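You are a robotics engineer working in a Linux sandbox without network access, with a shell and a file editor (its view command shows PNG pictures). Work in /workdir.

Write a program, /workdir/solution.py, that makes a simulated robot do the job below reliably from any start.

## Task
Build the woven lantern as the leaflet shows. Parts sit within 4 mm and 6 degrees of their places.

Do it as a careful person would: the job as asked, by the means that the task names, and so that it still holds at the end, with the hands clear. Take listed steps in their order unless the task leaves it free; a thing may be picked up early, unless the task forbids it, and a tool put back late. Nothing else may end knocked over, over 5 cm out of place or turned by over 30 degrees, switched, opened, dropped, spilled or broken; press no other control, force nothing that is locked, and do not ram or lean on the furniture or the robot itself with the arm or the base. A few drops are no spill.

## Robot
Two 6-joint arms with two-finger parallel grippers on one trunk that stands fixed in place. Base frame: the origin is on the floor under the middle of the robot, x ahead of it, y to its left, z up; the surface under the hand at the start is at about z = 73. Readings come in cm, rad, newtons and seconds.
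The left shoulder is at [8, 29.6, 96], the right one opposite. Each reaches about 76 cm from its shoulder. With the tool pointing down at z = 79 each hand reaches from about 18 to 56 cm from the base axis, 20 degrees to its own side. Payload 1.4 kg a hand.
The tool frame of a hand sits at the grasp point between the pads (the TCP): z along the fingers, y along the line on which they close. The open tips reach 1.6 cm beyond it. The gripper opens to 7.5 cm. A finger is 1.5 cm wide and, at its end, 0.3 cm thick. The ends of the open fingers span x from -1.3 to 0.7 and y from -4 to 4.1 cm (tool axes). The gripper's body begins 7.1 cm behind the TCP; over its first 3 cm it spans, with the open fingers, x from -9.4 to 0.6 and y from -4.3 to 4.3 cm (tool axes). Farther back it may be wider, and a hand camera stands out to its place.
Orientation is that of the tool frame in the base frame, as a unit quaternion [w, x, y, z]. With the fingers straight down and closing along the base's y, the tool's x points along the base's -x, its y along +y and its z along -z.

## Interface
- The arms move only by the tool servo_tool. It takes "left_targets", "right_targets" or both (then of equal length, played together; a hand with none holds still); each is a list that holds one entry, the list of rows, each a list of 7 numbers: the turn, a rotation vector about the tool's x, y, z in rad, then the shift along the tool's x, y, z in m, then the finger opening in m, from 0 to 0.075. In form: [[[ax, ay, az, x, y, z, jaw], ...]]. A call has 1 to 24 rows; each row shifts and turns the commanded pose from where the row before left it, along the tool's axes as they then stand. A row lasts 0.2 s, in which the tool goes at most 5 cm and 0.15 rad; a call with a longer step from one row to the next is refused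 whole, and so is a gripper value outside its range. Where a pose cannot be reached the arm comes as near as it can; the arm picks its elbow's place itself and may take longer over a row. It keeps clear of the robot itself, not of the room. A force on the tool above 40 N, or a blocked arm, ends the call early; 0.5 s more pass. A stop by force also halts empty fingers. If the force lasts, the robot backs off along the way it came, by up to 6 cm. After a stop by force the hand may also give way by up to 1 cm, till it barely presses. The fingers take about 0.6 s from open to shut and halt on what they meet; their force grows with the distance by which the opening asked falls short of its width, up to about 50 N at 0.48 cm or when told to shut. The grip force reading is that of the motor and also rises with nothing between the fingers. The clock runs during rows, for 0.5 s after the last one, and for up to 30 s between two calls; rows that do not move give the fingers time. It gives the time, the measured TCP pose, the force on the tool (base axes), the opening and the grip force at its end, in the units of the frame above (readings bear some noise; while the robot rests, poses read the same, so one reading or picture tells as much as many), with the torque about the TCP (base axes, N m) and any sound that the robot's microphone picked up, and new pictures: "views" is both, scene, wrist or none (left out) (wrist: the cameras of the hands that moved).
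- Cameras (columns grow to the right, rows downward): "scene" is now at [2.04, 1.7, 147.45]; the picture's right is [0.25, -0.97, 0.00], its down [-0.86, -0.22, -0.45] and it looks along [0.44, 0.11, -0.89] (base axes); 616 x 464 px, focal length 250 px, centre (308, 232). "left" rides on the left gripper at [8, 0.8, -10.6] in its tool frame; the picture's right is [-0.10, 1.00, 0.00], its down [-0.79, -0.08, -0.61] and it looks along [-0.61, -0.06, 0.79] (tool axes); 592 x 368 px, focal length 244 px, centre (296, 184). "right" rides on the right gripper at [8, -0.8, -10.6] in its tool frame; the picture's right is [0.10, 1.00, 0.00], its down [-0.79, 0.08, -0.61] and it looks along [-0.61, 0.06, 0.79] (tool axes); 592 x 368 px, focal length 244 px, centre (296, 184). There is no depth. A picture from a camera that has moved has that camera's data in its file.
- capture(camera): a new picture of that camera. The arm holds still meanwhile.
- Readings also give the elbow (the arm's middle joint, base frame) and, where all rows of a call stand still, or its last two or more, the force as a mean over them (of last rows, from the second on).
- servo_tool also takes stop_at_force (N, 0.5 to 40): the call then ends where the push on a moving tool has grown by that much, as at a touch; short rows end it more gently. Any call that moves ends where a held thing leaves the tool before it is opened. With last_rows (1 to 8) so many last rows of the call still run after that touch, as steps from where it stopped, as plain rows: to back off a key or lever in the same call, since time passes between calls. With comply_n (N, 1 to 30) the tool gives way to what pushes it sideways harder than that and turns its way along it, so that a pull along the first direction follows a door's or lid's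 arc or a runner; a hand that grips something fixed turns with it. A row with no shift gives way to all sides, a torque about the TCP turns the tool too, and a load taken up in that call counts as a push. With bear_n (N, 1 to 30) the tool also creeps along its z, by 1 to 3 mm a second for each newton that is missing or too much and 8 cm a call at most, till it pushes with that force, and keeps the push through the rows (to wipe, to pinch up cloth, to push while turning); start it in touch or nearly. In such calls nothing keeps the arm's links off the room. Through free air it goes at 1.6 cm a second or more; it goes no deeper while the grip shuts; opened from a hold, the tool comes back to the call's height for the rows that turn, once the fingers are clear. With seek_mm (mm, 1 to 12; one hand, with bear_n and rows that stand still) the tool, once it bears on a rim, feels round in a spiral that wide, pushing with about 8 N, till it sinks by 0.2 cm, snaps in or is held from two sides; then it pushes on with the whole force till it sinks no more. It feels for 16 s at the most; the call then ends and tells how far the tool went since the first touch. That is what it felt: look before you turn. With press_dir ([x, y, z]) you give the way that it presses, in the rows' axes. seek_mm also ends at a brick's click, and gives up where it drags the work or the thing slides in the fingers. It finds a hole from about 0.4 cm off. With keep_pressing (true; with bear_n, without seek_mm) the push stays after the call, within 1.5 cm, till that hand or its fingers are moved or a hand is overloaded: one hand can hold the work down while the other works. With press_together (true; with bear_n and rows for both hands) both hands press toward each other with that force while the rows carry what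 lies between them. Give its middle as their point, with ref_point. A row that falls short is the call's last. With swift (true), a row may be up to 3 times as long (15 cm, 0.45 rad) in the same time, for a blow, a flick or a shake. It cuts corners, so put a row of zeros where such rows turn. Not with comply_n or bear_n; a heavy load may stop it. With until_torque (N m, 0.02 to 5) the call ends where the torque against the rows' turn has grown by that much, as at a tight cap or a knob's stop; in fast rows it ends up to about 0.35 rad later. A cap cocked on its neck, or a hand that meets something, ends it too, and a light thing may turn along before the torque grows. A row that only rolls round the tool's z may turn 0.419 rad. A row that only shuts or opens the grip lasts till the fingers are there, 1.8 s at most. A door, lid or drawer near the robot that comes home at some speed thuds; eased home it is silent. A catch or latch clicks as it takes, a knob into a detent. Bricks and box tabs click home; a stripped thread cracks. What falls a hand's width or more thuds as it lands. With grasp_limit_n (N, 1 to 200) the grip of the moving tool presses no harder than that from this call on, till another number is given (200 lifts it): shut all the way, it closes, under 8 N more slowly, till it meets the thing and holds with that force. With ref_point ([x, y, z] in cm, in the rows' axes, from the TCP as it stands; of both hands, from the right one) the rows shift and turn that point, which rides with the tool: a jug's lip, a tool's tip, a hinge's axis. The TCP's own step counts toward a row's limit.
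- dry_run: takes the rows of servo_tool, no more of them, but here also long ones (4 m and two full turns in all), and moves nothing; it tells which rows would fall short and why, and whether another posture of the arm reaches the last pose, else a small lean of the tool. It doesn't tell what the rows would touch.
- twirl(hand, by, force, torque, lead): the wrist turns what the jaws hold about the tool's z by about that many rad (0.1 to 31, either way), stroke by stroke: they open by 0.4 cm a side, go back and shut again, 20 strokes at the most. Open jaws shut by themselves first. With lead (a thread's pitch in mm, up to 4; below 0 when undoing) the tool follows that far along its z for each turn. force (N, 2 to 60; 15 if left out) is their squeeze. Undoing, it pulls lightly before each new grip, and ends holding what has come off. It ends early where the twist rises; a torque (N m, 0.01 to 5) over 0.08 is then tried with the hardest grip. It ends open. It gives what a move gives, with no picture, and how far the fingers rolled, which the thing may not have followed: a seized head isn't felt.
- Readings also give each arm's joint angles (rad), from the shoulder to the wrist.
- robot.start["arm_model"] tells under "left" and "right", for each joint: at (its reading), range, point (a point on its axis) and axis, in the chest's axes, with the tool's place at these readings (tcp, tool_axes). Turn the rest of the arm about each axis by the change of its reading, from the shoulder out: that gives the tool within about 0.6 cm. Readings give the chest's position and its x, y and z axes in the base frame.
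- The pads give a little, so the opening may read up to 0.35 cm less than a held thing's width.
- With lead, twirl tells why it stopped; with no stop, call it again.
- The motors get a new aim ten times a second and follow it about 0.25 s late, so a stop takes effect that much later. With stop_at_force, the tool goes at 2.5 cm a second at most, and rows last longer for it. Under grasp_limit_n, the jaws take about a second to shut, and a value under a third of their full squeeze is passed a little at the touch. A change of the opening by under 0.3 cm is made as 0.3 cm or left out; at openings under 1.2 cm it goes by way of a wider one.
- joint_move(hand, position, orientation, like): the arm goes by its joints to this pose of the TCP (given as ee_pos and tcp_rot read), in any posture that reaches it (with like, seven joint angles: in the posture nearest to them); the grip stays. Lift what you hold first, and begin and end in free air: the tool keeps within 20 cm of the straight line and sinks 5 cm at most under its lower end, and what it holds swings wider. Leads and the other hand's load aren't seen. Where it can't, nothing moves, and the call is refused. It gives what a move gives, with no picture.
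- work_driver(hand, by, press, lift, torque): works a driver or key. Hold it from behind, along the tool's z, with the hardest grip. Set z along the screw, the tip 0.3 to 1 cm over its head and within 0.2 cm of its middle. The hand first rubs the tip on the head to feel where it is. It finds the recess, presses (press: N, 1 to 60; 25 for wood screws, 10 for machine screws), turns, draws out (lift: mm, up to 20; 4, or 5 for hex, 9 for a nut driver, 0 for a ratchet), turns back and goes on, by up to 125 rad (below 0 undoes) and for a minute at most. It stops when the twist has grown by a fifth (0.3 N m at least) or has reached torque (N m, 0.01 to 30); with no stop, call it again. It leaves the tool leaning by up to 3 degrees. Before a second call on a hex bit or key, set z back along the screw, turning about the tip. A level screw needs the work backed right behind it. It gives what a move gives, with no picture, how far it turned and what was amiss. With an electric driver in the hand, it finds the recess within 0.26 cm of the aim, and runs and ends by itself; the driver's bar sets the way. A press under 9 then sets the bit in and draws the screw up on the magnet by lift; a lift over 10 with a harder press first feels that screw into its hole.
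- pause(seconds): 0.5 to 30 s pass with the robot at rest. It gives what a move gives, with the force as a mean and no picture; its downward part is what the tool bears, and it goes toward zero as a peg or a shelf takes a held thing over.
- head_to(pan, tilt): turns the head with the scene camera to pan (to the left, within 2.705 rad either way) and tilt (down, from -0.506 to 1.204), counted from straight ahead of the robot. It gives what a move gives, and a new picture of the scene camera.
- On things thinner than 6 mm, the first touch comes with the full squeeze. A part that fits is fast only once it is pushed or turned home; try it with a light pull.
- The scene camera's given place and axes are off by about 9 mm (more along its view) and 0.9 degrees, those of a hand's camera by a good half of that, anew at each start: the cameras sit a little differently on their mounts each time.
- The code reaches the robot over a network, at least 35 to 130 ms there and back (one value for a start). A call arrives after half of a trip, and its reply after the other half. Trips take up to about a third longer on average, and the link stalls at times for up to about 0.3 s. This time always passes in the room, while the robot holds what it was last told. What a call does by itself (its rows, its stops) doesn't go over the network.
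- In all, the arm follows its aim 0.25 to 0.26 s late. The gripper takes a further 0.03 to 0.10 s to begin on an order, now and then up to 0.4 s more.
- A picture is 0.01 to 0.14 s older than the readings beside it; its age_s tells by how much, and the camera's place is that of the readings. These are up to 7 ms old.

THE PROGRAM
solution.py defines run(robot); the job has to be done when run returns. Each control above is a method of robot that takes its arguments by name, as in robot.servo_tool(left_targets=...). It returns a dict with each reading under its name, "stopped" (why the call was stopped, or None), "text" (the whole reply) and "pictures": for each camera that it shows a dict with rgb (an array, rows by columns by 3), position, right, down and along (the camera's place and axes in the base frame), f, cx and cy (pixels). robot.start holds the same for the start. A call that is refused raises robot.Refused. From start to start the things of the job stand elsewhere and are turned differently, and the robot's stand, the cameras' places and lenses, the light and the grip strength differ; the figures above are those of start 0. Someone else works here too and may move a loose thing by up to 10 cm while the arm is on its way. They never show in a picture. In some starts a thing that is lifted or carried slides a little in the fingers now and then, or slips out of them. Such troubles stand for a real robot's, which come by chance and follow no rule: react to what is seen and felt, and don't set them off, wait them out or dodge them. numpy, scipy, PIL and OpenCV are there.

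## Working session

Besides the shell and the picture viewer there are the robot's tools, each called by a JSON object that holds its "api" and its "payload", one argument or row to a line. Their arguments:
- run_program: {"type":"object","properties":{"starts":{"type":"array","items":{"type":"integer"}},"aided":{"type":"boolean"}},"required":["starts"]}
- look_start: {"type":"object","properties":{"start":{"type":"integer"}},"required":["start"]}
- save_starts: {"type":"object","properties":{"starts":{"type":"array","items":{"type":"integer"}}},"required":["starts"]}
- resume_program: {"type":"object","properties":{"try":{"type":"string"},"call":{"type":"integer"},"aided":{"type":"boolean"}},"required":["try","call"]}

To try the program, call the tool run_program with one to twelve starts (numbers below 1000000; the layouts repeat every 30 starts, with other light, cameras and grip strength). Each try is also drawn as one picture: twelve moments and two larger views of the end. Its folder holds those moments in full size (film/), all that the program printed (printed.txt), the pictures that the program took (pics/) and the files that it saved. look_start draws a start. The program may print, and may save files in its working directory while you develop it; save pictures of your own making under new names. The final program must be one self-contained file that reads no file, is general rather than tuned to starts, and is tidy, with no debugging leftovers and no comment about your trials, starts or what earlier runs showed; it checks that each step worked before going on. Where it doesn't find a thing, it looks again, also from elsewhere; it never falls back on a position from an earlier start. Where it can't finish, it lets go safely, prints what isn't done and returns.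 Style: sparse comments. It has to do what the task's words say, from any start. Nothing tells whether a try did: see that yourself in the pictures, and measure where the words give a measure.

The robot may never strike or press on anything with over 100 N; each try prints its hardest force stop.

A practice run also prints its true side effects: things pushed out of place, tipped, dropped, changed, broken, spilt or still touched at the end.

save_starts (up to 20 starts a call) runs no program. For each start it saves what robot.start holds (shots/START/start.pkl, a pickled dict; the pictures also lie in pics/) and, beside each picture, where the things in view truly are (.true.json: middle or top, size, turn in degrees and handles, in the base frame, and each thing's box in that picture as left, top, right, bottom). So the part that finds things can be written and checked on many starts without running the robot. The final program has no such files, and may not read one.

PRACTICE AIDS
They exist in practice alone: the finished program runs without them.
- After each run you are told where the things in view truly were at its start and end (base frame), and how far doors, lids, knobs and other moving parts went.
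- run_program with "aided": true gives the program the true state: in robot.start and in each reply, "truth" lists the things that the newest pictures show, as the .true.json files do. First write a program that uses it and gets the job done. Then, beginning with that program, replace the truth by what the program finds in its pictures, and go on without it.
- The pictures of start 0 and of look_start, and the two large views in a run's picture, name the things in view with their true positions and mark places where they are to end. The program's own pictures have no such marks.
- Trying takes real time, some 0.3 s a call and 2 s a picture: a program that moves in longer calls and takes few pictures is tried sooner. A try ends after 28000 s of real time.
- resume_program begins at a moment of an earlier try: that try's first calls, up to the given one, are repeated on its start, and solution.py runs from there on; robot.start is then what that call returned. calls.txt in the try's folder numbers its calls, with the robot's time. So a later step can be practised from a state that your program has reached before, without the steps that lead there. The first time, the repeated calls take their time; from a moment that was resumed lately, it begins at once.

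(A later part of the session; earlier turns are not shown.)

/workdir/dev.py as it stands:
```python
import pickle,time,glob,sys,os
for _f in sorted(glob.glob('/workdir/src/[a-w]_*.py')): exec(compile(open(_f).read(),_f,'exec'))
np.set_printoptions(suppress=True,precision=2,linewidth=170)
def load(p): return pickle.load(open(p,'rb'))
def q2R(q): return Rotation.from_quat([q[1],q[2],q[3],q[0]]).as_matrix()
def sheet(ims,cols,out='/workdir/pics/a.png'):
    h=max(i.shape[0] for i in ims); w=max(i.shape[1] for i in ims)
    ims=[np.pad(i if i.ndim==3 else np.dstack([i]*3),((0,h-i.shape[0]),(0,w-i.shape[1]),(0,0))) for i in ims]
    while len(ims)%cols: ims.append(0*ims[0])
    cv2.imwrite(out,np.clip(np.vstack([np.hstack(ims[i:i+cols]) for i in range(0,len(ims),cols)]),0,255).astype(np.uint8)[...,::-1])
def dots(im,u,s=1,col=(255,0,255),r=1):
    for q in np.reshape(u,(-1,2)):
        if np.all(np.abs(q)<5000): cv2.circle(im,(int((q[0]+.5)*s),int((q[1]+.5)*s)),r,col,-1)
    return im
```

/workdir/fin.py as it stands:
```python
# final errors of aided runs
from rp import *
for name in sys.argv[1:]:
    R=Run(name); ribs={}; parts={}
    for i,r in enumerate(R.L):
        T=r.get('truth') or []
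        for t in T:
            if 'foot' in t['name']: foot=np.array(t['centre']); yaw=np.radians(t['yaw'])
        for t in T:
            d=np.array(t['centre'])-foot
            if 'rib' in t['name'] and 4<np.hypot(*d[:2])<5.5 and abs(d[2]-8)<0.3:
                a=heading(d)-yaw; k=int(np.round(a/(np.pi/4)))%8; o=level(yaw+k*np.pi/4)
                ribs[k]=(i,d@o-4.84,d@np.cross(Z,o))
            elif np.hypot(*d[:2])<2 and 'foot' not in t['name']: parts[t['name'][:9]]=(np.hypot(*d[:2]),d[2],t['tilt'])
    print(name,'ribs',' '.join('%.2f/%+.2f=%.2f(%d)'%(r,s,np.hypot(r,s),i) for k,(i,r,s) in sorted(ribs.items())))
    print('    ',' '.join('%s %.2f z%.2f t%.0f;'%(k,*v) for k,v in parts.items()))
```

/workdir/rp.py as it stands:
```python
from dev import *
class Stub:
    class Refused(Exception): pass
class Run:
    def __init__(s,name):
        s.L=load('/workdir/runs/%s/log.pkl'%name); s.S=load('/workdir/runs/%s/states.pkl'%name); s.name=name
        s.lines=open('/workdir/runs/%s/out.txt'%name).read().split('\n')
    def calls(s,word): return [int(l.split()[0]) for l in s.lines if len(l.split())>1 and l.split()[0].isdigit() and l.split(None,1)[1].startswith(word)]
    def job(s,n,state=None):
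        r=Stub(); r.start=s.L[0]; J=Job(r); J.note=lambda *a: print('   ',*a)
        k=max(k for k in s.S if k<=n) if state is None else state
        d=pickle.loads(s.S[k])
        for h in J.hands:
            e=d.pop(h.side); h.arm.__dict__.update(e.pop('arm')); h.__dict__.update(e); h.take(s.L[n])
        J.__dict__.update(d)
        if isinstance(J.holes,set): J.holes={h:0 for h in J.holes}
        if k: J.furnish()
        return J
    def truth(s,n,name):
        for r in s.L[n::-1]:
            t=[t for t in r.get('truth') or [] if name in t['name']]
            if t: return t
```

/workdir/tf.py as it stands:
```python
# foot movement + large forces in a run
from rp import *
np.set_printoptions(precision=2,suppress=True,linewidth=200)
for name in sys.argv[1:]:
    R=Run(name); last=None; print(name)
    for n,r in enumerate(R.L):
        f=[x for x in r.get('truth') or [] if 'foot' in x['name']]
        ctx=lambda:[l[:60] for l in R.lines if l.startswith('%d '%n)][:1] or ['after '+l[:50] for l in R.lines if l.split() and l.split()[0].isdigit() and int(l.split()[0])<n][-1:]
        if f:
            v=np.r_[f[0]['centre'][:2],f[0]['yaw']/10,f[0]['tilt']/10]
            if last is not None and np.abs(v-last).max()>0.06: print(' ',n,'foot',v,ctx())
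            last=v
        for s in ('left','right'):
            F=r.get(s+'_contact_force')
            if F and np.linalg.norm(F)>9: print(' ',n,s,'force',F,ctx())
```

{"api": "run_program", "payload": {
  "starts": [248,249,250,251,255,257,258,260,264,266,256,259],
  "aided": true
}}

```text
start 248: the program ran to its end; ended at 869 s after 437 calls; force stops 0; side effects: none; picture: runs/048_start248/film.png
truly, at the start (base frame, cm): drilled lantern foot middle [35.2, 22.2, 74.5], turned 162.0 degrees; battery candle middle [17.9, 13.0, 76.3], turned 82.0 degrees; cane rib middle [40.5, 3.3, 82.5], turned 90.0 degrees; cane rib middle [40.5, -0.9, 82.5], turned 90.0 degrees; cane rib middle [40.5, -5.1, 82.5], turned 90.0 degrees; cane rib middle [40.5, -9.3, 82.5], turned 90.0 degrees; cane rib middle [45.5, 3.3, 82.5], turned 90.0 degrees; cane rib middle [45.5, -0.9, 82.5], turned 90.0 degrees; cane rib middle [45.5, -5.1, 82.5], turned 90.0 degrees; cane rib middle [45.5, -9.3, 82.5], turned 90.0 degrees; black lantern band middle [33.1, 60.5, 74.5], turned 15.0 degrees; wide openwork band middle [38.7, 41.8, 74.5], turned 101.0 degrees; striped lantern band middle [30.3, -22.2, 74.5], turned 91.0 degrees; narrow openwork band middle [53.0, 61.3, 74.5], turned 154.0 degrees; red lantern band middle [22.3, 39.1, 74.5], turned -178.0 degrees; black lantern crown middle [26.3, -4.2, 74.3], turned -54.0 degrees
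truly, at the end (base frame, cm): drilled lantern foot middle [35.3, 22.2, 74.5], turned 162.0 degrees; battery candle middle [35.3, 22.1, 78.5], turned 166.0 degrees; cane rib middle [39.3, 24.3, 82.5], turned 128.0 degrees; cane rib middle [36.6, 26.5, 82.5], turned 147.0 degrees; cane rib middle [33.3, 26.3, 82.5], turned 131.0 degrees; cane rib middle [37.3, 18.1, 82.5], turned 106.0 degrees; cane rib middle [33.8, 17.8, 82.5], turned 87.0 degrees; black lantern band middle [35.3, 22.1, 76.6], turned -51.0 degrees; wide openwork band middle [35.3, 22.0, 79.5], turned 64.0 degrees; striped lantern band middle [35.3, 22.1, 82.4], turned 141.0 degrees; narrow openwork band middle [35.4, 22.2, 85.3], turned 107.0 degrees; red lantern band middle [35.4, 22.2, 88.2], turned 81.0 degrees; black lantern crown middle [35.3, 22.1, 91.0], turned -1.0 degrees; cream inner hoop middle [26.8, -54.5, 73.7], turned -90.0 degrees; red-rayed woven tray middle [39.0, -75.0, 76.1], turned -90.0 degrees; black outer hoop middle [46.2, -46.5, 73.7], turned -90.0 degrees
The lantern is built.

start 249: the program ran to its end; ended at 1307 s after 658 calls; force stops 0; side effects: none; picture: runs/048_start249/film.png
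truly, at the start (base frame, cm): drilled lantern foot middle [40.4, 9.0, 74.5], turned 146.0 degrees; battery candle middle [56.8, 7.9, 76.3], turned 154.0 degrees; cane rib middle [45.5, -6.7, 82.5], turned 90.0 degrees; cane rib middle [45.5, -10.9, 82.5], turned 90.0 degrees; cane rib middle [45.5, -15.1, 82.5], turned 90.0 degrees; cane rib middle [45.5, -19.3, 82.5], turned 90.0 degrees; cane rib middle [50.5, -6.7, 82.5], turned 90.0 degrees; cane rib middle [50.5, -10.9, 82.5], turned 90.0 degrees; cane rib middle [50.5, -15.1, 82.5], turned 90.0 degrees; cane rib middle [50.5, -19.3, 82.5], turned 90.0 degrees; black lantern band middle [34.3, 49.8, 74.5], turned 80.0 degrees; wide openwork band middle [47.2, 31.4, 74.5], turned -15.0 degrees; striped lantern band middle [37.1, -35.2, 74.5], turned 8.0 degrees; narrow openwork band middle [57.5, 49.2, 74.5], turned -149.0 degrees; red lantern band middle [29.0, 30.9, 74.5], turned -161.0 degrees; black lantern crown middle [30.8, -12.4, 74.3], turned 168.0 degrees
truly, at the end (base frame, cm): drilled lantern foot middle [40.5, 9.0, 74.5], turned 146.0 degrees; battery candle middle [40.5, 8.9, 78.5], turned 145.0 degrees; cane rib middle [41.3, 4.5, 82.5], turned -158.0 degrees; cane rib middle [39.5, 13.4, 82.5], turned -136.0 degrees; black lantern band middle [40.5, 8.9, 76.6], turned 13.0 degrees; wide openwork band middle [40.5, 8.9, 79.5], turned -50.0 degrees; striped lantern band middle [40.6, 8.9, 82.4], turned 41.0 degrees; narrow openwork band middle [40.5, 8.9, 85.3], turned 159.0 degrees; red lantern band middle [40.5, 9.0, 88.2], turned -145.0 degrees; black lantern crown middle [40.5, 8.9, 91.0], turned -163.0 degrees; cream inner hoop middle [31.8, -64.5, 73.7], turned -90.0 degrees
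The lantern is built.

start 250: the program ran to its end; ended at 1114 s after 553 calls; force stops 0; side effects: none; picture: runs/048_start250/film.png
truly, at the start (base frame, cm): drilled lantern foot middle [44.6, 13.1, 74.5], turned 1.0 degrees; battery candle middle [55.7, -4.7, 76.3], turned 58.0 degrees; cane rib middle [40.5, -1.7, 82.5], turned 90.0 degrees; cane rib middle [40.5, -5.9, 82.5], turned 90.0 degrees; cane rib middle [40.5, -10.1, 82.5], turned 90.0 degrees; cane rib middle [40.5, -14.3, 82.5], turned 90.0 degrees; cane rib middle [45.5, -1.7, 82.5], turned 90.0 degrees; cane rib middle [45.5, -5.9, 82.5], turned 90.0 degrees; cane rib middle [45.5, -10.1, 82.5], turned 90.0 degrees; cane rib middle [45.5, -14.3, 82.5], turned 90.0 degrees; black lantern band middle [26.4, 54.3, 74.5], turned -71.0 degrees; wide openwork band middle [43.2, 33.8, 74.5], turned -60.0 degrees; striped lantern band middle [25.6, -16.0, 74.5], turned 174.0 degrees; narrow openwork band middle [50.6, 55.6, 74.5], turned 1.0 degrees; red lantern band middle [23.2, 35.5, 74.5], turned 10.0 degrees; black lantern crown middle [59.1, -20.4, 74.3], turned -13.0 degrees
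truly, at the end (base frame, cm): drilled lantern foot middle [44.7, 13.1, 74.5], turned 1.0 degrees; battery candle middle [44.7, 13.1, 78.5], turned 81.0 degrees; cane rib middle [47.8, 9.8, 82.5], turned 135.0 degrees; cane rib middle [49.2, 13.2, 82.5], turned 102.0 degrees; cane rib middle [44.6, 17.7, 82.5], turned -32.0 degrees; cane rib middle [44.8, 8.6, 82.5], turned 102.0 degrees; black lantern band middle [44.7, 13.2, 76.6], turned -148.0 degrees; wide openwork band middle [44.6, 13.1, 79.5], turned -92.0 degrees; striped lantern band middle [44.7, 13.3, 82.4], turned -144.0 degrees; narrow openwork band middle [44.7, 13.0, 85.3], turned -53.0 degrees; red lantern band middle [44.6, 13.1, 88.2], turned -82.0 degrees; black lantern crown middle [44.7, 13.0, 91.0], turned 56.0 degrees; cream inner hoop middle [26.8, -59.5, 73.7], turned -90.0 degrees; black outer hoop middle [46.2, -51.5, 73.7], turned -90.0 degrees
The lantern is built.

start 251: the program ran to its end; ended at 909 s after 478 calls; force stops 0; side effects: none; picture: runs/048_start251/film.png
truly, at the start (base frame, cm): drilled lantern foot middle [42.4, 23.2, 74.5], turned -106.0 degrees; battery candle middle [58.1, 1.3, 76.3], turned -173.0 degrees; cane rib middle [40.5, 3.3, 82.5], turned 90.0 degrees; cane rib middle [40.5, -0.9, 82.5], turned 90.0 degrees; cane rib middle [40.5, -5.1, 82.5], turned 90.0 degrees; cane rib middle [40.5, -9.3, 82.5], turned 90.0 degrees; cane rib middle [45.5, 3.3, 82.5], turned 90.0 degrees; cane rib middle [45.5, -0.9, 82.5], turned 90.0 degrees; cane rib middle [45.5, -5.1, 82.5], turned 90.0 degrees; cane rib middle [45.5, -9.3, 82.5], turned 90.0 degrees; black lantern band middle [24.7, 43.8, 74.5], turned 95.0 degrees;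 wide openwork band middle [47.8, 42.2, 74.5], turned -89.0 degrees; striped lantern band middle [44.0, -22.8, 74.5], turned 62.0 degrees; narrow openwork band middle [42.9, 59.7, 74.5], turned -122.0 degrees; red lantern band middle [24.3, 27.5, 74.5], turned 94.0 degrees; black lantern crown middle [29.6, -4.8, 74.3], turned -116.0 degrees
truly, at the end (base frame, cm): drilled lantern foot middle [42.4, 23.2, 74.5], turned -106.0 degrees; battery candle middle [42.5, 23.2, 78.5], turned -155.0 degrees; cane rib middle [40.3, 27.2, 82.5], turned 131.0 degrees; cane rib middle [44.7, 19.3, 82.5], turned 108.0 degrees; cane rib middle [41.2, 18.8, 82.5], turned 86.0 degrees; black lantern band middle [42.4, 23.1, 76.6], turned 17.0 degrees; wide openwork band middle [42.7, 23.2, 79.5], turned -117.0 degrees; striped lantern band middle [42.5, 23.1, 82.4], turned 95.0 degrees; narrow openwork band middle [42.5, 23.2, 85.3], turned -172.0 degrees; red lantern band middle [42.5, 23.1, 88.2], turned 153.0 degrees; black lantern crown middle [42.5, 23.1, 91.0], turned -67.0 degrees; cream inner hoop middle [26.8, -54.5, 73.7], turned -90.0 degrees; red-rayed woven tray middle [39.0, -75.0, 76.1], turned -90.0 degrees
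The lantern is built.

start 255: the program ran to its end; ended at 1164 s after 614 calls; force stops 0; side effects: none; picture: runs/048_start255/film.png
truly, at the start (base frame, cm): drilled lantern foot middle [41.4, 21.3, 74.5], turned 53.0 degrees; battery candle middle [20.3, 15.8, 76.3], turned 164.0 degrees; cane rib middle [40.5, 3.3, 82.5], turned 90.0 degrees; cane rib middle [40.5, -0.9, 82.5], turned 90.0 degrees; cane rib middle [40.5, -5.1, 82.5], turned 90.0 degrees; cane rib middle [40.5, -9.3, 82.5], turned 90.0 degrees; cane rib middle [45.5, 3.3, 82.5], turned 90.0 degrees; cane rib middle [45.5, -0.9, 82.5], turned 90.0 degrees; cane rib middle [45.5, -5.1, 82.5], turned 90.0 degrees; cane rib middle [45.5, -9.3, 82.5], turned 90.0 degrees; wide openwork band middle [48.2, 41.7, 74.5], turned -94.0 degrees; striped lantern band middle [35.5, -21.5, 74.5], turned -1.0 degrees; narrow openwork band middle [53.8, 61.5, 74.5], turned -22.0 degrees; red lantern band middle [29.0, 43.4, 74.5], turned 82.0 degrees; black lantern crown middle [23.7, -5.9, 74.3], turned -91.0 degrees; leaflet middle [70.0, 30.0, 86.3], turned -89.0 degrees
truly, at the end (base frame, cm): drilled lantern foot middle [41.4, 21.3, 74.5], turned 53.0 degrees; battery candle middle [41.5, 21.2, 78.5], turned 96.0 degrees; cane rib middle [45.1, 18.5, 82.5], turned 148.0 degrees; cane rib middle [42.2, 16.8, 82.5], turned 109.0 degrees; cane rib middle [40.9, 25.8, 82.5], turned 177.0 degrees; cane rib middle [37.7, 23.9, 82.5], turned 137.0 degrees; black lantern band middle [41.5, 21.1, 76.6], turned -77.0 degrees; wide openwork band middle [41.5, 21.2, 79.5], turned -126.0 degrees; striped lantern band middle [41.5, 21.2, 82.4], turned 44.0 degrees; narrow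 openwork band middle [41.6, 21.3, 85.3], turned -72.0 degrees; red lantern band middle [41.5, 21.3, 88.2], turned 29.0 degrees; black lantern crown middle [41.4, 21.2, 91.0], turned -14.0 degrees; cream inner hoop middle [26.8, -54.5, 73.7], turned -90.0 degrees
The lantern is built.

start 257: the program ran to its end; ended at 1152 s after 563 calls; force stops 0; side effects: none; picture: runs/048_start257/film.png
truly, at the start (base frame, cm): drilled lantern foot middle [42.9, 15.1, 74.5], turned -93.0 degrees; battery candle middle [24.1, 17.0, 76.3], turned 152.0 degrees; cane rib middle [40.5, -1.7, 82.5], turned 90.0 degrees; cane rib middle [40.5, -5.9, 82.5], turned 90.0 degrees; cane rib middle [40.5, -10.1, 82.5], turned 90.0 degrees; cane rib middle [40.5, -14.3, 82.5], turned 90.0 degrees; cane rib middle [45.5, -1.7, 82.5], turned 90.0 degrees; cane rib middle [45.5, -5.9, 82.5], turned 90.0 degrees; cane rib middle [45.5, -10.1, 82.5], turned 90.0 degrees; cane rib middle [45.5, -14.3, 82.5], turned 90.0 degrees; black lantern band middle [26.6, 53.8, 74.5], turned -90.0 degrees; wide openwork band middle [43.1, 42.3, 74.5], turned -173.0 degrees; striped lantern band middle [55.6, -22.8, 74.5], turned -101.0 degrees; narrow openwork band middle [60.3, 51.0, 74.5], turned 63.0 degrees; red lantern band middle [25.0, 37.2, 74.5], turned -59.0 degrees; black lantern crown middle [23.8, 6.2, 74.3], turned 64.0 degrees
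truly, at the end (base frame, cm): drilled lantern foot middle [42.9, 15.1, 74.5], turned -93.0 degrees; battery candle middle [42.9, 15.1, 78.5], turned -169.0 degrees; cane rib middle [45.9, 11.5, 82.5], turned 128.0 degrees; cane rib middle [42.7, 10.5, 82.5], turned 117.0 degrees; cane rib middle [43.3, 19.6, 82.5], turned 92.0 degrees; cane rib middle [39.8, 18.4, 82.5], turned -61.0 degrees; black lantern band middle [42.9, 14.9, 76.6], turned -156.0 degrees; wide openwork band middle [42.9, 14.9, 79.5], turned 144.0 degrees; striped lantern band middle [42.9, 15.0, 82.4], turned 34.0 degrees; narrow openwork band middle [42.9, 15.1, 85.3], turned 22.0 degrees; red lantern band middle [42.9, 15.1, 88.2], turned -139.0 degrees; black lantern crown middle [42.9, 15.0, 91.0], turned 138.0 degrees; cream inner hoop middle [26.8, -59.5, 73.7], turned -90.0 degrees; black outer hoop middle [46.2, -51.5, 73.7], turned -90.0 degrees
The lantern is built.

start 258: the program ran to its end; ended at 1410 s after 644 calls; force stops 0; side effects: none; picture: runs/048_start258/film.png
truly, at the start (base frame, cm): drilled lantern foot middle [51.5, 15.6, 74.5], turned 2.0 degrees; battery candle middle [29.5, -4.9, 76.3], turned -62.0 degrees; cane rib middle [45.5, -1.7, 82.5], turned 90.0 degrees; cane rib middle [45.5, -5.9, 82.5], turned 90.0 degrees; cane rib middle [45.5, -10.1, 82.5], turned 90.0 degrees; cane rib middle [45.5, -14.3, 82.5], turned 90.0 degrees; cane rib middle [50.5, -1.7, 82.5], turned 90.0 degrees; cane rib middle [50.5, -5.9, 82.5], turned 90.0 degrees; cane rib middle [50.5, -10.1, 82.5], turned 90.0 degrees; cane rib middle [50.5, -14.3, 82.5], turned 90.0 degrees; black lantern band middle [33.5, 58.1, 74.5], turned 99.0 degrees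; wide openwork band middle [51.9, 38.6, 74.5], turned -103.0 degrees; striped lantern band middle [40.3, -29.5, 74.5], turned -30.0 degrees; narrow openwork band middle [53.7, 55.3, 74.5], turned -106.0 degrees; red lantern band middle [30.6, 35.0, 74.5], turned -89.0 degrees; black lantern crown middle [34.1, 16.6, 74.3], turned -86.0 degrees
truly, at the end (base frame, cm): drilled lantern foot middle [51.5, 15.6, 74.5], turned 2.0 degrees; battery candle middle [51.6, 15.6, 78.5], turned -24.0 degrees; cane rib middle [56.0, 15.8, 82.5], turned 81.0 degrees; cane rib middle [54.9, 12.5, 82.5], turned 125.0 degrees; cane rib middle [51.9, 11.0, 82.5], turned -78.0 degrees; cane rib middle [48.3, 18.7, 82.5], turned -54.0 degrees; black lantern band middle [51.6, 15.4, 76.6], turned 35.0 degrees; wide openwork band middle [51.5, 15.5, 79.5], turned -132.0 degrees; striped lantern band middle [51.6, 15.5, 82.4], turned 43.0 degrees; narrow openwork band middle [51.7, 15.5, 85.3], turned -151.0 degrees; red lantern band middle [51.6, 15.6, 88.2], turned -130.0 degrees; black lantern crown middle [51.5, 15.4, 91.0], turned -85.0 degrees; cream inner hoop middle [31.8, -59.5, 73.7], turned -90.0 degrees
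The lantern is built.

start 260: the program ran to its end; ended at 1000 s after 529 calls; force stops 0; side effects: none; picture: runs/048_start260/film.png
truly, at the start (base frame, cm): drilled lantern foot middle [42.2, 17.7, 74.5], turned 112.0 degrees; battery candle middle [19.9, 21.5, 76.3], turned -171.0 degrees; cane rib middle [40.5, 3.3, 82.5], turned 90.0 degrees; cane rib middle [40.5, -0.9, 82.5], turned 90.0 degrees; cane rib middle [40.5, -5.1, 82.5], turned 90.0 degrees; cane rib middle [40.5, -9.3, 82.5], turned 90.0 degrees; cane rib middle [45.5, 3.3, 82.5], turned 90.0 degrees; cane rib middle [45.5, -0.9, 82.5], turned 90.0 degrees; cane rib middle [45.5, -5.1, 82.5], turned 90.0 degrees; cane rib middle [45.5, -9.3, 82.5], turned 90.0 degrees; black lantern band middle [26.0, 61.5, 74.5], turned -109.0 degrees; wide openwork band middle [43.0, 37.6, 74.5], turned 179.0 degrees; striped lantern band middle [25.5, -26.2, 74.5], turned 47.0 degrees; narrow openwork band middle [49.1, 61.4, 74.5], turned 121.0 degrees; red lantern band middle [27.4, 37.5, 74.5], turned 45.0 degrees; black lantern crown middle [28.5, -0.2, 74.3], turned -1.0 degrees
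truly, at the end (base frame, cm): drilled lantern foot middle [42.2, 17.7, 74.5], turned 112.0 degrees; battery candle middle [42.3, 17.7, 78.5], turned 129.0 degrees; cane rib middle [40.7, 22.0, 82.5], turned 123.0 degrees; cane rib middle [44.0, 13.5, 82.5], turned 100.0 degrees; cane rib middle [40.5, 13.5, 82.5], turned 78.0 degrees; black lantern band middle [42.1, 17.7, 76.6], turned 172.0 degrees; wide openwork band middle [42.2, 17.8, 79.5], turned 146.0 degrees; striped lantern band middle [42.4, 17.7, 82.4], turned 100.0 degrees; narrow openwork band middle [42.4, 17.7, 85.3], turned 66.0 degrees; red lantern band middle [42.3, 17.6, 88.2], turned -32.0 degrees; black lantern crown middle [42.2, 17.5, 91.0], turned 32.0 degrees; cream inner hoop middle [26.8, -54.5, 73.7], turned -90.0 degrees; red-rayed woven tray middle [39.0, -75.0, 76.1], turned -90.0 degrees
The lantern is built.

start 264: the program ran to its end; ended at 920 s after 469 calls; force stops 0; side effects: none; picture: runs/048_start264/film.png
truly, at the start (base frame, cm): drilled lantern foot middle [49.1, 19.9, 74.5], turned 72.0 degrees; battery candle middle [33.0, 15.2, 76.3], turned 125.0 degrees; cane rib middle [45.5, 3.3, 82.5], turned 90.0 degrees; cane rib middle [45.5, -0.9, 82.5], turned 90.0 degrees; cane rib middle [45.5, -5.1, 82.5], turned 90.0 degrees; cane rib middle [45.5, -9.3, 82.5], turned 90.0 degrees; cane rib middle [50.5, 3.3, 82.5], turned 90.0 degrees; cane rib middle [50.5, -0.9, 82.5], turned 90.0 degrees; cane rib middle [50.5, -5.1, 82.5], turned 90.0 degrees; cane rib middle [50.5, -9.3, 82.5], turned 90.0 degrees; black lantern band middle [31.5, 60.9, 74.5], turned 89.0 degrees; wide openwork band middle [52.6, 43.2, 74.5], turned -109.0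 degrees; striped lantern band middle [50.6, -21.9, 74.5], turned 21.0 degrees; narrow openwork band middle [52.3, 62.1, 74.5], turned -49.0 degrees; red lantern band middle [28.0, 34.4, 74.5], turned 17.0 degrees; black lantern crown middle [32.6, -22.0, 74.3], turned -87.0 degrees
truly, at the end (base frame, cm): drilled lantern foot middle [49.1, 19.9, 74.5], turned 72.0 degrees; battery candle middle [49.2, 19.9, 78.5], turned 141.0 degrees; cane rib middle [53.5, 18.4, 82.5], turned 67.0 degrees; cane rib middle [51.2, 15.9, 82.5], turned 106.0 degrees; cane rib middle [47.9, 15.5, 82.5], turned 84.0 degrees; black lantern band middle [49.0, 19.8, 76.6], turned 37.0 degrees; wide openwork band middle [49.2, 19.9, 79.5], turned -140.0 degrees; striped lantern band middle [49.4, 20.0, 82.4], turned 51.0 degrees; narrow openwork band middle [49.2, 19.9, 85.3], turned -97.0 degrees; red lantern band middle [49.2, 19.9, 88.2], turned -45.0 degrees; black lantern crown middle [49.1, 19.9, 91.0], turned -33.0 degrees; cream inner hoop middle [31.8, -54.5, 73.7], turned -90.0 degrees
The lantern is built.

start 266: the program ran to its end; ended at 1025 s after 592 calls; force stops 0; side effects: none; picture: runs/048_start266/film.png
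truly, at the start (base frame, cm): drilled lantern foot middle [45.9, 19.7, 74.5], turned 113.0 degrees; battery candle middle [31.0, 29.5, 76.3], turned -119.0 degrees; cane rib middle [40.5, 3.3, 82.5], turned 90.0 degrees; cane rib middle [40.5, -0.9, 82.5], turned 90.0 degrees; cane rib middle [40.5, -5.1, 82.5], turned 90.0 degrees; cane rib middle [40.5, -9.3, 82.5], turned 90.0 degrees; cane rib middle [45.5, 3.3, 82.5], turned 90.0 degrees; cane rib middle [45.5, -0.9, 82.5], turned 90.0 degrees; cane rib middle [45.5, -5.1, 82.5], turned 90.0 degrees; cane rib middle [45.5, -9.3, 82.5], turned 90.0 degrees; black lantern band middle [27.3, 61.0, 74.5], turned -92.0 degrees; wide openwork band middle [43.8, 42.2, 74.5], turned -95.0 degrees; striped lantern band middle [29.6, -21.4, 74.5], turned 167.0 degrees; narrow openwork band middle [50.9, 60.1, 74.5], turned 163.0 degrees; red lantern band middle [25.0, 41.0, 74.5], turned 159.0 degrees; black lantern crown middle [27.2, 0.3, 74.3], turned 157.0 degrees
truly, at the end (base frame, cm): drilled lantern foot middle [45.9, 19.7, 74.5], turned 113.0 degrees; battery candle middle [45.9, 19.7, 78.5], turned -132.0 degrees; cane rib middle [50.1, 17.9, 82.5], turned 79.0 degrees; cane rib middle [50.0, 21.5, 82.5], turned 124.0 degrees; cane rib middle [44.1, 23.9, 82.5], turned 124.0 degrees; cane rib middle [47.6, 15.5, 82.5], turned 101.0 degrees; cane rib middle [44.3, 15.4, 82.5], turned 79.0 degrees; black lantern band middle [45.8, 19.6, 76.6], turned -159.0 degrees; wide openwork band middle [46.0, 19.6, 79.5], turned -129.0 degrees; striped lantern band middle [46.0, 19.7, 82.4], turned -142.0 degrees; narrow openwork band middle [46.0, 19.7, 85.3], turned 113.0 degrees; red lantern band middle [45.9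, 19.6, 88.2], turned 102.0 degrees; black lantern crown middle [45.9, 19.6, 91.0], turned -150.0 degrees; cream inner hoop middle [26.8, -54.5, 73.7], turned -90.0 degrees; red-rayed woven tray middle [39.0, -75.0, 76.1], turned -90.0 degrees; black outer hoop middle [46.2, -46.5, 73.7], turned -90.0 degrees
The lantern is built.

start 256: the program ran to its end; ended at 1266 s after 593 calls; force stops 0; side effects: none; picture: runs/048_start256/film.png
truly, at the start (base frame, cm): drilled lantern foot middle [27.3, 14.3, 74.5], turned 11.0 degrees; battery candle middle [47.5, 3.2, 76.3], turned 95.0 degrees; cane rib middle [40.5, -6.7, 82.5], turned 90.0 degrees; cane rib middle [40.5, -10.9, 82.5], turned 90.0 degrees; cane rib middle [40.5, -15.1, 82.5], turned 90.0 degrees; cane rib middle [40.5, -19.3, 82.5], turned 90.0 degrees; cane rib middle [45.5, -6.7, 82.5], turned 90.0 degrees; cane rib middle [45.5, -10.9, 82.5], turned 90.0 degrees; cane rib middle [45.5, -15.1, 82.5], turned 90.0 degrees; cane rib middle [45.5, -19.3, 82.5], turned 90.0 degrees; black lantern band middle [30.7, 46.7, 74.5], turned 98.0 degrees; wide openwork band middle [47.9, 20.4, 74.5], turned -82.0 degrees; striped lantern band middle [25.8, -22.4, 74.5], turned 110.0 degrees; narrow openwork band middle [52.6, 46.1, 74.5], turned 171.0 degrees; red lantern band middle [30.3, 30.8, 74.5], turned -95.0 degrees; black lantern crown middle [25.1, -1.6, 74.3], turned -2.0 degrees
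truly, at the end (base frame, cm): drilled lantern foot middle [27.3, 14.3, 74.5], turned 11.0 degrees; battery candle middle [27.4, 14.3, 78.5], turned 69.0 degrees; cane rib middle [31.0, 11.7, 82.5], turned 67.0 degrees; cane rib middle [28.1, 9.8, 82.5], turned 112.0 degrees; cane rib middle [24.7, 10.5, 82.5], turned -124.0 degrees; cane rib middle [31.8, 15.2, 82.5], turned 105.0 degrees; cane rib middle [26.4, 18.7, 82.5], turned -90.0 degrees; black lantern band middle [27.2, 14.3, 76.6], turned 28.0 degrees; wide openwork band middle [27.6, 14.2, 79.5], turned -99.0 degrees; striped lantern band middle [27.5, 14.2, 82.4], turned 143.0 degrees; narrow openwork band middle [27.4, 14.2, 85.3], turned 118.0 degrees; red lantern band middle [27.4, 14.2, 88.2], turned -164.0 degrees; black lantern crown middle [27.3, 14.3, 91.0], turned 21.0 degrees; cream inner hoop middle [26.8, -64.5, 73.7], turned -90.0 degrees; black outer hoop middle [46.2, -56.5, 73.7], turned -90.0 degrees
The lantern is built.

start 259: the program ran to its end; ended at 1003 s after 494 calls; force stops 0; side effects: none; picture: runs/048_start259/film.png
truly, at the start (base frame, cm): drilled lantern foot middle [35.5, 19.0, 74.5], turned -119.0 degrees; battery candle middle [28.3, -16.9, 76.3], turned 166.0 degrees; cane rib middle [45.5, 3.3, 82.5], turned 90.0 degrees; cane rib middle [45.5, -0.9, 82.5], turned 90.0 degrees; cane rib middle [45.5, -5.1, 82.5], turned 90.0 degrees; cane rib middle [45.5, -9.3, 82.5], turned 90.0 degrees; cane rib middle [50.5, 3.3, 82.5], turned 90.0 degrees; cane rib middle [50.5, -0.9, 82.5], turned 90.0 degrees; cane rib middle [50.5, -5.1, 82.5], turned 90.0 degrees; cane rib middle [50.5, -9.3, 82.5], turned 90.0 degrees; black lantern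 band middle [32.2, 61.6, 74.5], turned -92.0 degrees; wide openwork band middle [48.4, 38.9, 74.5], turned -94.0 degrees; striped lantern band middle [46.1, -24.5, 74.5], turned 68.0 degrees; narrow openwork band middle [55.5, 63.6, 74.5], turned 170.0 degrees; red lantern band middle [32.2, 41.0, 74.5], turned -81.0 degrees; black lantern crown middle [28.8, -1.3, 74.3], turned -145.0 degrees
truly, at the end (base frame, cm): drilled lantern foot middle [35.5, 19.0, 74.5], turned -119.0 degrees; battery candle middle [35.6, 19.0, 78.5], turned -151.0 degrees; cane rib middle [39.4, 16.7, 82.5], turned 72.0 degrees; cane rib middle [39.8, 20.3, 82.5], turned 117.0 degrees; cane rib middle [33.3, 15.0, 82.5], turned -130.0 degrees; cane rib middle [36.8, 14.6, 82.5], turned 95.0 degrees; cane rib middle [34.3, 23.4, 82.5], turned -108.0 degrees; black lantern band middle [35.4, 19.0, 76.6], turned -152.0 degrees; wide openwork band middle [35.6, 19.0, 79.5], turned -126.0 degrees; striped lantern band middle [35.5, 19.0, 82.4], turned 102.0 degrees; narrow openwork band middle [35.4, 19.0, 85.3], turned 118.0 degrees; red lantern band middle [35.4, 19.0, 88.2], turned -139.0 degrees; black lantern crown middle [35.5, 18.8, 91.0], turned -111.0 degrees; cream inner hoop middle [31.8, -54.5, 73.7], turned -90.0 degrees
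The lantern is built.
```

```bash
cd /workdir; python3 fin.py $(cd runs; ls -d 048_*) | cut -c1-230; for r in $(cd runs; ls -d 048_*); do echo == $r; grep -E "TROUBLE|felt|rests|fallen|stray |thud|click|sound" runs/$r/out.txt | cut -c1-120; done; python3 tf.py $(cd runs; ls -d 048_*) | grep -v "    in " | cut -c1-150 | head -60
```

```text
048_start248 ribs -0.22/+0.03=0.22(437) -0.28/+0.14=0.31(437) -0.19/-0.07=0.20(437) -0.28/-0.08=0.29(437) -0.22/+0.03=0.22(437) -0.32/+0.06=0.33(437) -0.35/+0.09=0.36(437) -0.28/-0.08=0.29(437)
     battery c 0.10 z4.00 t0; black lan 0.10 z16.50 t0; wide open 0.20 z5.00 t0; striped l 0.10 z7.90 t0; narrow op 0.10 z10.80 t0; red lante 0.10 z13.70 t0;
048_start249 ribs -0.29/+0.05=0.30(658) -0.23/+0.12=0.26(658) -0.32/-0.09=0.33(658) -0.27/-0.07=0.28(658) -0.37/-0.00=0.37(652) -0.35/+0.04=0.35(658) -0.29/+0.05=0.30(658) -0.33/+0.14=0.36(658)
     battery c 0.10 z4.00 t0; black lan 0.10 z16.50 t0; wide open 0.10 z5.00 t0; striped l 0.14 z7.90 t0; narrow op 0.10 z10.80 t0; red lante 0.00 z13.70 t0;
048_start250 ribs -0.34/+0.02=0.34(553) -0.31/+0.06=0.32(553) -0.24/+0.02=0.24(553) -0.24/-0.01=0.24(553) -0.24/-0.08=0.25(553) -0.32/-0.08=0.32(553) -0.34/+0.02=0.34(553) -0.32/-0.22=0.39(553)
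     battery c 0.00 z4.00 t0; black lan 0.10 z16.50 t0; wide open 0.10 z5.00 t0; striped l 0.20 z7.90 t0; narrow op 0.10 z10.80 t0; red lante 0.10 z13.70 t0;
048_start251 ribs -0.28/+0.06=0.29(478) -0.31/+0.12=0.34(478) -0.28/+0.06=0.29(478) -0.27/-0.02=0.28(478) -0.28/+0.06=0.29(478) -0.32/-0.10=0.34(478) -0.28/+0.06=0.29(478) -0.36/+0.03=0.36(478)
     battery c 0.10 z4.00 t0; black lan 0.14 z16.50 t0; wide open 0.30 z5.00 t0; striped l 0.14 z7.90 t0; narrow op 0.10 z10.80 t0; red lante 0.14 z13.70 t0;
048_start255 ribs -0.28/-0.07=0.29(614) -0.31/-0.13=0.34(614) -0.32/+0.15=0.35(614) -0.37/+0.18=0.41(614) -0.26/+0.07=0.27(614) -0.27/+0.17=0.32(614) -0.20/-0.01=0.20(614) -0.30/-0.03=0.30(614)
     battery c 0.14 z4.00 t0; black lan 0.10 z16.50 t0; wide open 0.14 z5.00 t0; striped l 0.14 z7.90 t0; narrow op 0.20 z10.80 t0; red lante 0.10 z13.70 t0;
048_start256 ribs -0.25/+0.02=0.25(593) -0.29/+0.05=0.30(593) -0.35/+0.04=0.35(593) -0.26/+0.19=0.33(593) -0.27/-0.07=0.28(593) -0.24/-0.03=0.24(593) -0.27/-0.07=0.28(593) -0.32/-0.09=0.33(593)
     battery c 0.10 z4.00 t0; black lan 0.00 z16.50 t0; wide open 0.32 z5.00 t0; striped l 0.22 z7.90 t0; narrow op 0.14 z10.80 t0; red lante 0.14 z13.70 t0;
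048_start257 ribs -0.24/+0.04=0.24(563) -0.16/-0.18=0.24(563) -0.23/-0.16=0.28(563) -0.37/-0.12=0.39(563) -0.33/-0.16=0.36(563) -0.31/+0.10=0.33(563) -0.24/+0.14=0.28(563) -0.24/+0.03=0.24(563)
     battery c 0.00 z4.00 t0; black lan 0.10 z16.50 t0; wide open 0.20 z5.00 t0; striped l 0.10 z7.90 t0; narrow op 0.00 z10.80 t0; red lante 0.00 z13.70 t0;
048_start258 ribs -0.34/+0.04=0.34(644) -0.31/-0.02=0.31(644) -0.33/+0.14=0.36(644) -0.39/-0.08=0.39(644) -0.33/+0.14=0.36(644) -0.23/+0.19=0.30(644) -0.23/+0.24=0.33(644) -0.24/+0.05=0.24(644)
     battery c 0.10 z4.00 t0; black lan 0.20 z16.50 t0; wide open 0.10 z5.00 t0; striped l 0.14 z7.90 t0; narrow op 0.22 z10.80 t0; red lante 0.10 z13.70 t0;
048_start259 ribs -0.27/+0.02=0.28(494) -0.25/+0.04=0.25(494) -0.31/-0.12=0.34(494) -0.35/+0.06=0.35(494) -0.27/+0.02=0.28(494) -0.28/-0.06=0.29(494) -0.27/+0.02=0.28(494) -0.32/+0.16=0.36(494)
     battery c 0.10 z4.00 t0; black lan 0.20 z16.50 t0; wide open 0.10 z5.00 t0; striped l 0.00 z7.90 t0; narrow op 0.10 z10.80 t0; red lante 0.10 z13.70 t0;
048_start260 ribs -0.29/-0.22=0.36(529) -0.36/-0.05=0.37(529) -0.31/+0.00=0.31(529) -0.31/+0.08=0.32(529) -0.27/+0.10=0.29(529) -0.18/+0.02=0.18(529) -0.22/-0.03=0.22(529) -0.27/-0.02=0.27(529)
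     battery c 0.10 z4.00 t0; black lan 0.20 z16.50 t0; wide open 0.10 z5.00 t0; striped l 0.20 z7.90 t0; narrow op 0.20 z10.80 t0; red lante 0.14 z13.70 t0;
048_start264 ribs -0.26/-0.19=0.32(469) -0.37/-0.03=0.37(469) -0.32/-0.00=0.32(469) -0.28/+0.14=0.31(469) -0.28/+0.22=0.36(469) -0.32/+0.06=0.33(469) -0.19/-0.07=0.20(469) -0.28/-0.08=0.29(469)
     battery c 0.10 z4.00 t0; black lan 0.00 z16.50 t0; wide open 0.10 z5.00 t0; striped l 0.32 z7.90 t0; narrow op 0.10 z10.80 t0; red lante 0.10 z13.70 t0;
048_start266 ribs -0.27/+0.02=0.27(592) -0.29/+0.22=0.36(592) -0.27/+0.02=0.27(592) -0.25/+0.13=0.28(592) -0.31/-0.08=0.32(592) -0.27/-0.10=0.29(592) -0.36/+0.05=0.37(592) -0.36/-0.13=0.39(592)
     battery c 0.00 z4.00 t0; black lan 0.10 z16.50 t0; wide open 0.14 z5.00 t0; striped l 0.10 z7.90 t0; narrow op 0.10 z10.80 t0; red lante 0.10 z13.70 t0;
== 048_start248
== 048_start249
438 TROUBLE add_ring Trouble('a pose is out of reach') 
== 048_start250
  # 326 servo_tool None ['heard: thud']
== 048_start251
== 048_start255
314 felt -0.28435026386067697
== 048_start256
319 TROUBLE add_ring Trouble('the wide openwork band is not under the hand') 
== 048_start257
138 felt -0.1805512291306737
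366 TROUBLE add_ring Trouble('the left arm was held up') 
== 048_start258
  # 106 servo_tool stopped in row 7 (left hand): the held thing left the tool; the commanded pose is now the measured on
106 TROUBLE add_rib Trouble('the rib is not in the fingers') 
126 stray right 0.88 4.76 [ 53.83 -31.65  74.06  55.81 -13.69  73.07]
== 048_start259
== 048_start260
== 048_start264
== 048_start266
257 felt 0.05533234551752386
048_start248
  122 foot [35.3 22.2 16.2  0. ] ['122    top [-0.23  0.28 -0.07]']
  122 left force [-0.6, 1.2, 8.9] ['122    top [-0.23  0.28 -0.07]']
  124 left force [-1.8, 1.4, 11.1] ['124    top [ 0.02 -0.01  0.  ]']
048_start249
048_start250
048_start251
048_start255
048_start256
  52 left force [-0.9, 1.7, 8.8] ['52    top [-0.    0.08 -0.01]']
048_start257
048_start258
048_start259
048_start260
048_start264
048_start266
```

```bash
cd /workdir; for r in $(cd runs; ls -d 047_* 048_*); do echo $r $(grep -c straighten runs/$r/out.txt) $(grep " count " runs/$r/out.txt | tail -1 | cut -d']' -f2); done; grep -B12 -A10 "TROUBLE" runs/048_start249/out.txt | cut -c1-150; echo; grep -B8 -A12 "TROUBLE" runs/048_start257/out.txt | cut -c1-250
```

```text
047_start242 4 [-0.18 -0.1 0.02 -0.03 -0.04 0.24 0.2 0.15
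047_start243 11 [-0.07 0.34 -0.08 -0.05 -0.19 -0.06 -0.01 -0.
047_start245 8 [ 0.01 -0.28 -0.16 -0.17 -0.13 0.32 0.04 -0.05
047_start246 4 [ 0.17 0.13 0.13 -0.15 0.01 0.23 0.07 -0.03
047_start253 9 [ 0.42 -0.25 -0.23 -0.28 -0.06 0.39 0.17 0.11
047_start269 9 [-0.4 -0.32 0.05 -0. -0.07 0.09 0.38 -0.
048_start248 5 [ 0.07 0.19 0.13 -0.16 0.08 0.17 -0.13 -0.11
048_start249 9 [-0.07 -0.11 0.17 0.06 0.29 -0.26 -0.15 -0.04
048_start250 8 [-0.08 0.02 -0.03 0.03 -0.11 -0.06 0. -0.33
048_start251 10 [ 0.06 -0.14 0.13 -0.12 0.22 -0.04 0.07 0.11
048_start255 12 [-0.13 -0.17 -0.3 0.16 0.32 -0.02 0.22 0.1
048_start256 11 [ 0.04 0.14 -0.04 0.3 -0.12 -0.02 -0.07 -0.13
048_start257 9 [-0.17 -0.04 -0.19 0.11 0.17 0.07 0.1 -0.25
048_start258 13 [ 0.27 -0.04 0.14 -0.23 0.2 0.17 0.36 0.14
048_start259 9 [-0.04 0.01 -0.17 0.04 0.23 0.14 0.05 -0.24
048_start260 9 [ 0.04 0.03 -0.22 0.01 0.05 0. 0.01 -0.06
048_start264 6 [-0.25 -0.13 -0.34 -0.05 -0.07 0.27 0.33 -0.
048_start266 16 [ 0.12 -0.27 -0.04 0.38 -0. 0.32 -0.14 -0.02
413 slide wide openwork band 7.6
417 off [-0.03 -0.03 -0.04]
421 anchor [-0.03  0.  ] 0.84
421    stack wide openwork band [ 0.04 -0.11] 0.9
421 STEP add_ring striped band
424 locate right striped band [-0.33  1.09 -0.13] 0.6738296987079992
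425 pick right striped band [-0.01  0.15 -0.06] 0.65 -11.217100935264162 19.683498079413685
430 held striped band 0.47 [ 0.03  0.   -0.01 -0.02 -0.04 -0.13] 0.68
430 set down right striped band [ 30. -28.  73.]
431 held striped band 0.47 [ 0.   -0.   -0.   -0.01 -0.    0.01] 0.79
437 locate left striped band [ 0.05 -0.43  0.24] 0.8615584967773535
438 pick left striped band [-0.08 -0.57  0.09] 0.6 -80.12506657885005 29.49870423110366
438 TROUBLE add_ring Trouble('a pose is out of reach') 
443 survey {'crown': array([ 30.4, -13.6]), 'narrow openwork band': array([57.2, 49.2]), 'striped band': array([ 30. , -28.8]), 'red band': array([28.
445 foot [-0.06 -0.03 -0.08 -0.04  0.22 -0.03] 0.29910714285714285
447 anchor [ 0.05 -0.22] 0.54
448 locate left striped band [0.05 0.31 0.27] 0.8340802943706512
449 pick left striped band [0.15 0.08 0.1 ] 0.68 -80.15027005181804 39.27345020734955
453 held striped band 0.5 [-0.   -0.01  0.    0.16 -0.03 -0.08] 0.66
455 held striped band 0.5 [ 0.    0.02 -0.01  0.19  0.05 -0.25] 0.22
455 slide striped band 5.2
462 off [ 0.   -0.02  0.01]
466 anchor [-0.07 -0.02] 0.59

350 locate right striped band [ 0.54 -1.65 -0.1 ] 0.7178882427713951
351 pick right striped band [0.02 0.15 0.04] 0.61 7.314453116586963 19.683498079413685
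354 held striped band 0.49 [ 0.02  0.   -0.01  0.11 -0.03 -0.18] 0.76
354 set down right striped band [27. -7. 73.]
356 held striped band 0.49 [ 0.    0.   -0.   -0.   -0.01  0.01] 0.53
363 locate left striped band [-0.1  -0.48  0.38] 0.6268489628639378
364 pick left striped band [-5.94 -2.37 -0.01] 0.29 -60.846514702225754 19.683498079413685
  # 366 servo_tool None ["left hand out of reach, approached as far as the arm can: row 2 (row 2: the arm would meet the robot's body; short by 0.3 cm and 0.0 rad)"]
366 TROUBLE add_ring Trouble('the left arm was held up') 
372 survey {'narrow openwork band': array([60. , 50.4]), 'crown': array([24.,  6.]), 'red band': array([25.6, 36.8]), 'striped band': array([21.2, -9.6])}
374 foot [-0.01 -0.04  0.32  0.01 -0.01 -0.16] 0.22767857142857142
376 anchor [ 0.05 -0.04] 0.84
377 locate left striped band [-0.12 -0.64  0.3 ] 0.6588756616910298
378 pick left striped band [-0.07  0.17  0.14] 0.48 -81.94716878441925 19.683498079413685
381 held striped band 0.49 [-0.   -0.02 -0.    0.11  0.25  0.06] 0.62
383 held striped band 0.49 [ 0.01  0.02 -0.    0.01 -0.01 -0.04] 0.38
383 slide striped band 5.4
386 off [ 0.02 -0.05 -0.06]
390 anchor [-0.09  0.06] 0.67
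390    stack striped band [ 0.29 -0.25] 0.65
390    stack wide openwork band [ 0.01 -0.09] 0.91
```

```bash
cd /workdir; python3 - <<'EOF'
import glob,re,numpy as np
v=[]
for f in sorted(glob.glob('runs/04[1-8]_*/out.txt')):
    for l in open(f):
        m=re.match(r'(\d+) pick (\w+) (.*?) \[(.*?)\] (\S+)',l)
        if m:
            s=np.array(m[4].split(),float); v.append((np.linalg.norm(s),float(m[5]),f[5:17],m[1],m[3]))
print(len(v))
print('largest shifts'); [print('  %.2f %.2f'%x[:2],*x[2:]) for x in sorted(v)[::-1][:26]]
print('lowest scores w/ small shift'); [print('  %.2f %.2f'%x[:2],*x[2:]) for x in sorted([x for x in v if x[0]<1.2],key=lambda x:x[1])[:10]]
EOF
for r in 048_start251 048_start256 048_start264; do echo $r; grep "stack" runs/$r/out.txt | tail -9; done
```

```text
271
largest shifts
  6.40 0.29 048_start257 364 striped band
  3.68 -0.40 042_start140 12 candle
  2.96 -0.02 048_start256 319 wide openwork band
  2.86 0.05 043_start131 325 striped band
  2.73 -0.02 043_start138 407 narrow openwork band
  2.47 -0.04 041_start130 397 red band
  2.07 0.42 044_start133 843 crown
  1.98 0.43 044_start133 808 crown
  1.97 0.35 043_start138 341 black band
  1.95 0.44 044_start133 789 crown
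  1.90 0.40 044_start133 828 crown
  1.40 0.38 043_start144 314 black band
  1.36 0.33 048_start259 291 black band
  1.19 0.37 043_start144 329 black band
  1.16 0.35 044_start133 862 crown
  0.98 0.87 048_start248 21 candle
  0.75 0.62 043_start144 380 striped band
  0.73 0.39 048_start257 308 black band
  0.58 0.60 048_start249 438 striped band
  0.56 0.69 044_start126 389 black band
  0.51 0.80 043_start123 318 striped band
  0.51 0.55 048_start264 320 striped band
  0.50 0.58 047_start269 297 striped band
  0.49 0.76 047_start253 430 narrow openwork band
  0.48 0.83 048_start256 394 narrow openwork band
  0.47 0.79 044_start139 480 narrow openwork band
lowest scores w/ small shift
  1.16 0.35 044_start133 862 crown
  1.19 0.37 043_start144 329 black band
  0.73 0.39 048_start257 308 black band
  0.23 0.48 048_start257 378 striped band
  0.32 0.49 044_start133 447 striped band
  0.31 0.51 047_start242 318 black band
  0.33 0.51 048_start258 404 striped band
  0.23 0.54 041_start130 356 striped band
  0.46 0.54 043_start135 325 striped band
  0.27 0.55 043_start138 391 striped band
048_start251
339    stack striped band [ 0.02 -0.09] 0.93
339    stack wide openwork band [ 0.13 -0.03] 0.91
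353    stack red band [ 0.09 -0.13] 0.96
353    stack striped band [ 0.05 -0.11] 0.91
353    stack wide openwork band [ 0.15 -0.03] 0.91
473    stack crown [ 0.02 -0.07] 0.89
473    stack red band [ 0.09 -0.13] 0.86
473    stack striped band [ 0.04 -0.1 ] 0.93
473    stack wide openwork band [ 0.15 -0.04] 0.89
048_start256
443    stack wide openwork band [ 0.19 -0.05] 0.94
579    stack crown [ 0.19 -0.17] 0.89
579    stack red band [ 0.12 -0.1 ] 0.97
579    stack striped band [ 0.14 -0.07] 0.96
579    stack wide openwork band [ 0.17 -0.06] 0.96
588    stack crown [-0.01  0.01] 0.87
588    stack red band [ 0.09 -0.04] 0.92
588    stack striped band [ 0.14 -0.05] 0.97
588    stack wide openwork band [ 0.15 -0.05] 0.96
048_start264
371    stack wide openwork band [ 0.   -0.02] 0.8
453    stack crown [ 0.21 -0.16] 0.86
453    stack red band [ 0.06 -0.02] 0.82
453    stack striped band [0.19 0.09] 0.85
453    stack wide openwork band [ 0.03 -0.06] 0.9
465    stack crown [-0.03  0.05] 0.85
465    stack red band [ 0.07 -0.01] 0.73
465    stack striped band [0.17 0.08] 0.91
465    stack wide openwork band [ 0.06 -0.02] 0.86
```

```bash
cd /workdir; for x in "043_start144 314" "043_start144 329" "048_start259 291" "048_start257 308" "047_start242 318" "043_start138 341"; do set -- $x; echo == $x; grep -B1 -A3 "^$2 pick" runs/$1/out.txt | cut -c1-140; done; cat rp.py | head -50
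```

```text
== 043_start144 314
313 locate left black band [-0.94  1.3   0.03] 0.8731888731320698
314 pick left black band [-1.06 -0.9   0.12] 0.38 51.71181425381807 19.683498079413685
319 TROUBLE add_ring Trouble('the fingers have missed') 
323 survey {'crown': array([ 31.6, -21.6]), 'wide openwork band': array([51.6, 42.4]), 'striped band': array([ 49.6, -21.6]), 'narrow openwo
324 foot [-0.    0.    0.01  0.11  0.07 -0.2 ] 0.6696428571428571
== 043_start144 329
328 locate left black band [-0.85  1.04 -0.06] 0.8263681854267881
329 pick left black band [-1.07 -0.53 -0.02] 0.37 41.53026859893473 19.683498079413685
333 held black band 0.44 [-0.03  0.    0.01 -0.19  0.01 -0.19] 0.92
334 held black band 0.44 [-0.    0.   -0.    0.01 -0.   -0.01] 0.78
334 slide black band 9.8
== 048_start259 291
290 locate left black band [0.26 1.65 0.13] 0.8693319233054788
291 pick left black band [-1.2  -0.65 -0.02] 0.33 50.34667453138886 19.683498079413678
296 held black band 0.47 [-0.01 -0.01  0.01 -0.01 -0.03 -0.07] 0.84
297 held black band 0.47 [ 0.    0.   -0.    0.03 -0.01  0.01] 0.85
297 slide black band 9.8
== 048_start257 308
307 locate left black band [-0.    1.05  0.07] 0.8166448315779369
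308 pick left black band [-0.68 -0.11  0.24] 0.39 49.5461578371274 19.683498079413685
313 held black band 0.42 [-0.01 -0.01  0.01 -0.01 -0.16  0.19] 0.88
314 held black band 0.42 [ 0.   -0.   -0.    0.01  0.03  0.05] 0.86
314 slide black band 9.4
== 047_start242 318
317 locate left black band [ 1.31 -0.6   0.09] 0.745333638234572
318 pick left black band [-0.3   0.06  0.03] 0.51 48.948922607629775 19.683498079413685
323 held black band 0.45 [ 0.02  0.   -0.01 -0.18  0.11 -0.25] 0.88
324 held black band 0.45 [ 0.01 -0.   -0.   -0.02 -0.03 -0.  ] 0.86
324 slide black band 9.8
== 043_start138 341
340 locate left black band [ 0.22 -0.42 -0.4 ] 0.758425563097
341 pick left black band [-1.43 -1.36 -0.01] 0.35 45.61499422250808 19.683498079413685
346 held black band 0.47 [ 0.01  0.01 -0.   -0.03 -0.07 -0.18] 0.85
348 held black band 0.47 [ 0.   -0.   -0.   -0.    0.01 -0.03] 0.78
348 slide black band 9.6
from dev import *
class Stub:
    class Refused(Exception): pass
class Run:
    def __init__(s,name):
        s.L=load('/workdir/runs/%s/log.pkl'%name); s.S=load('/workdir/runs/%s/states.pkl'%name); s.name=name
        s.lines=open('/workdir/runs/%s/out.txt'%name).read().split('\n')
    def calls(s,word): return [int(l.split()[0]) for l in s.lines if len(l.split())>1 and l.split()[0].isdigit() and l.split(None,1)[1].startswith(word)]
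    def job(s,n,state=None):
        r=Stub(); r.start=s.L[0]; J=Job(r); J.note=lambda *a: print('   ',*a)
        k=max(k for k in s.S if k<=n) if state is None else state
        d=pickle.loads(s.S[k])
        for h in J.hands:
            e=d.pop(h.side); h.arm.__dict__.update(e.pop('arm')); h.__dict__.update(e); h.take(s.L[n])
        J.__dict__.update(d)
        if isinstance(J.holes,set): J.holes={h:0 for h in J.holes}
        if k: J.furnish()
        return J
    def truth(s,n,name):
        for r in s.L[n::-1]:
            t=[t for t in r.get('truth') or [] if name in t['name']]
            if t: return t
```

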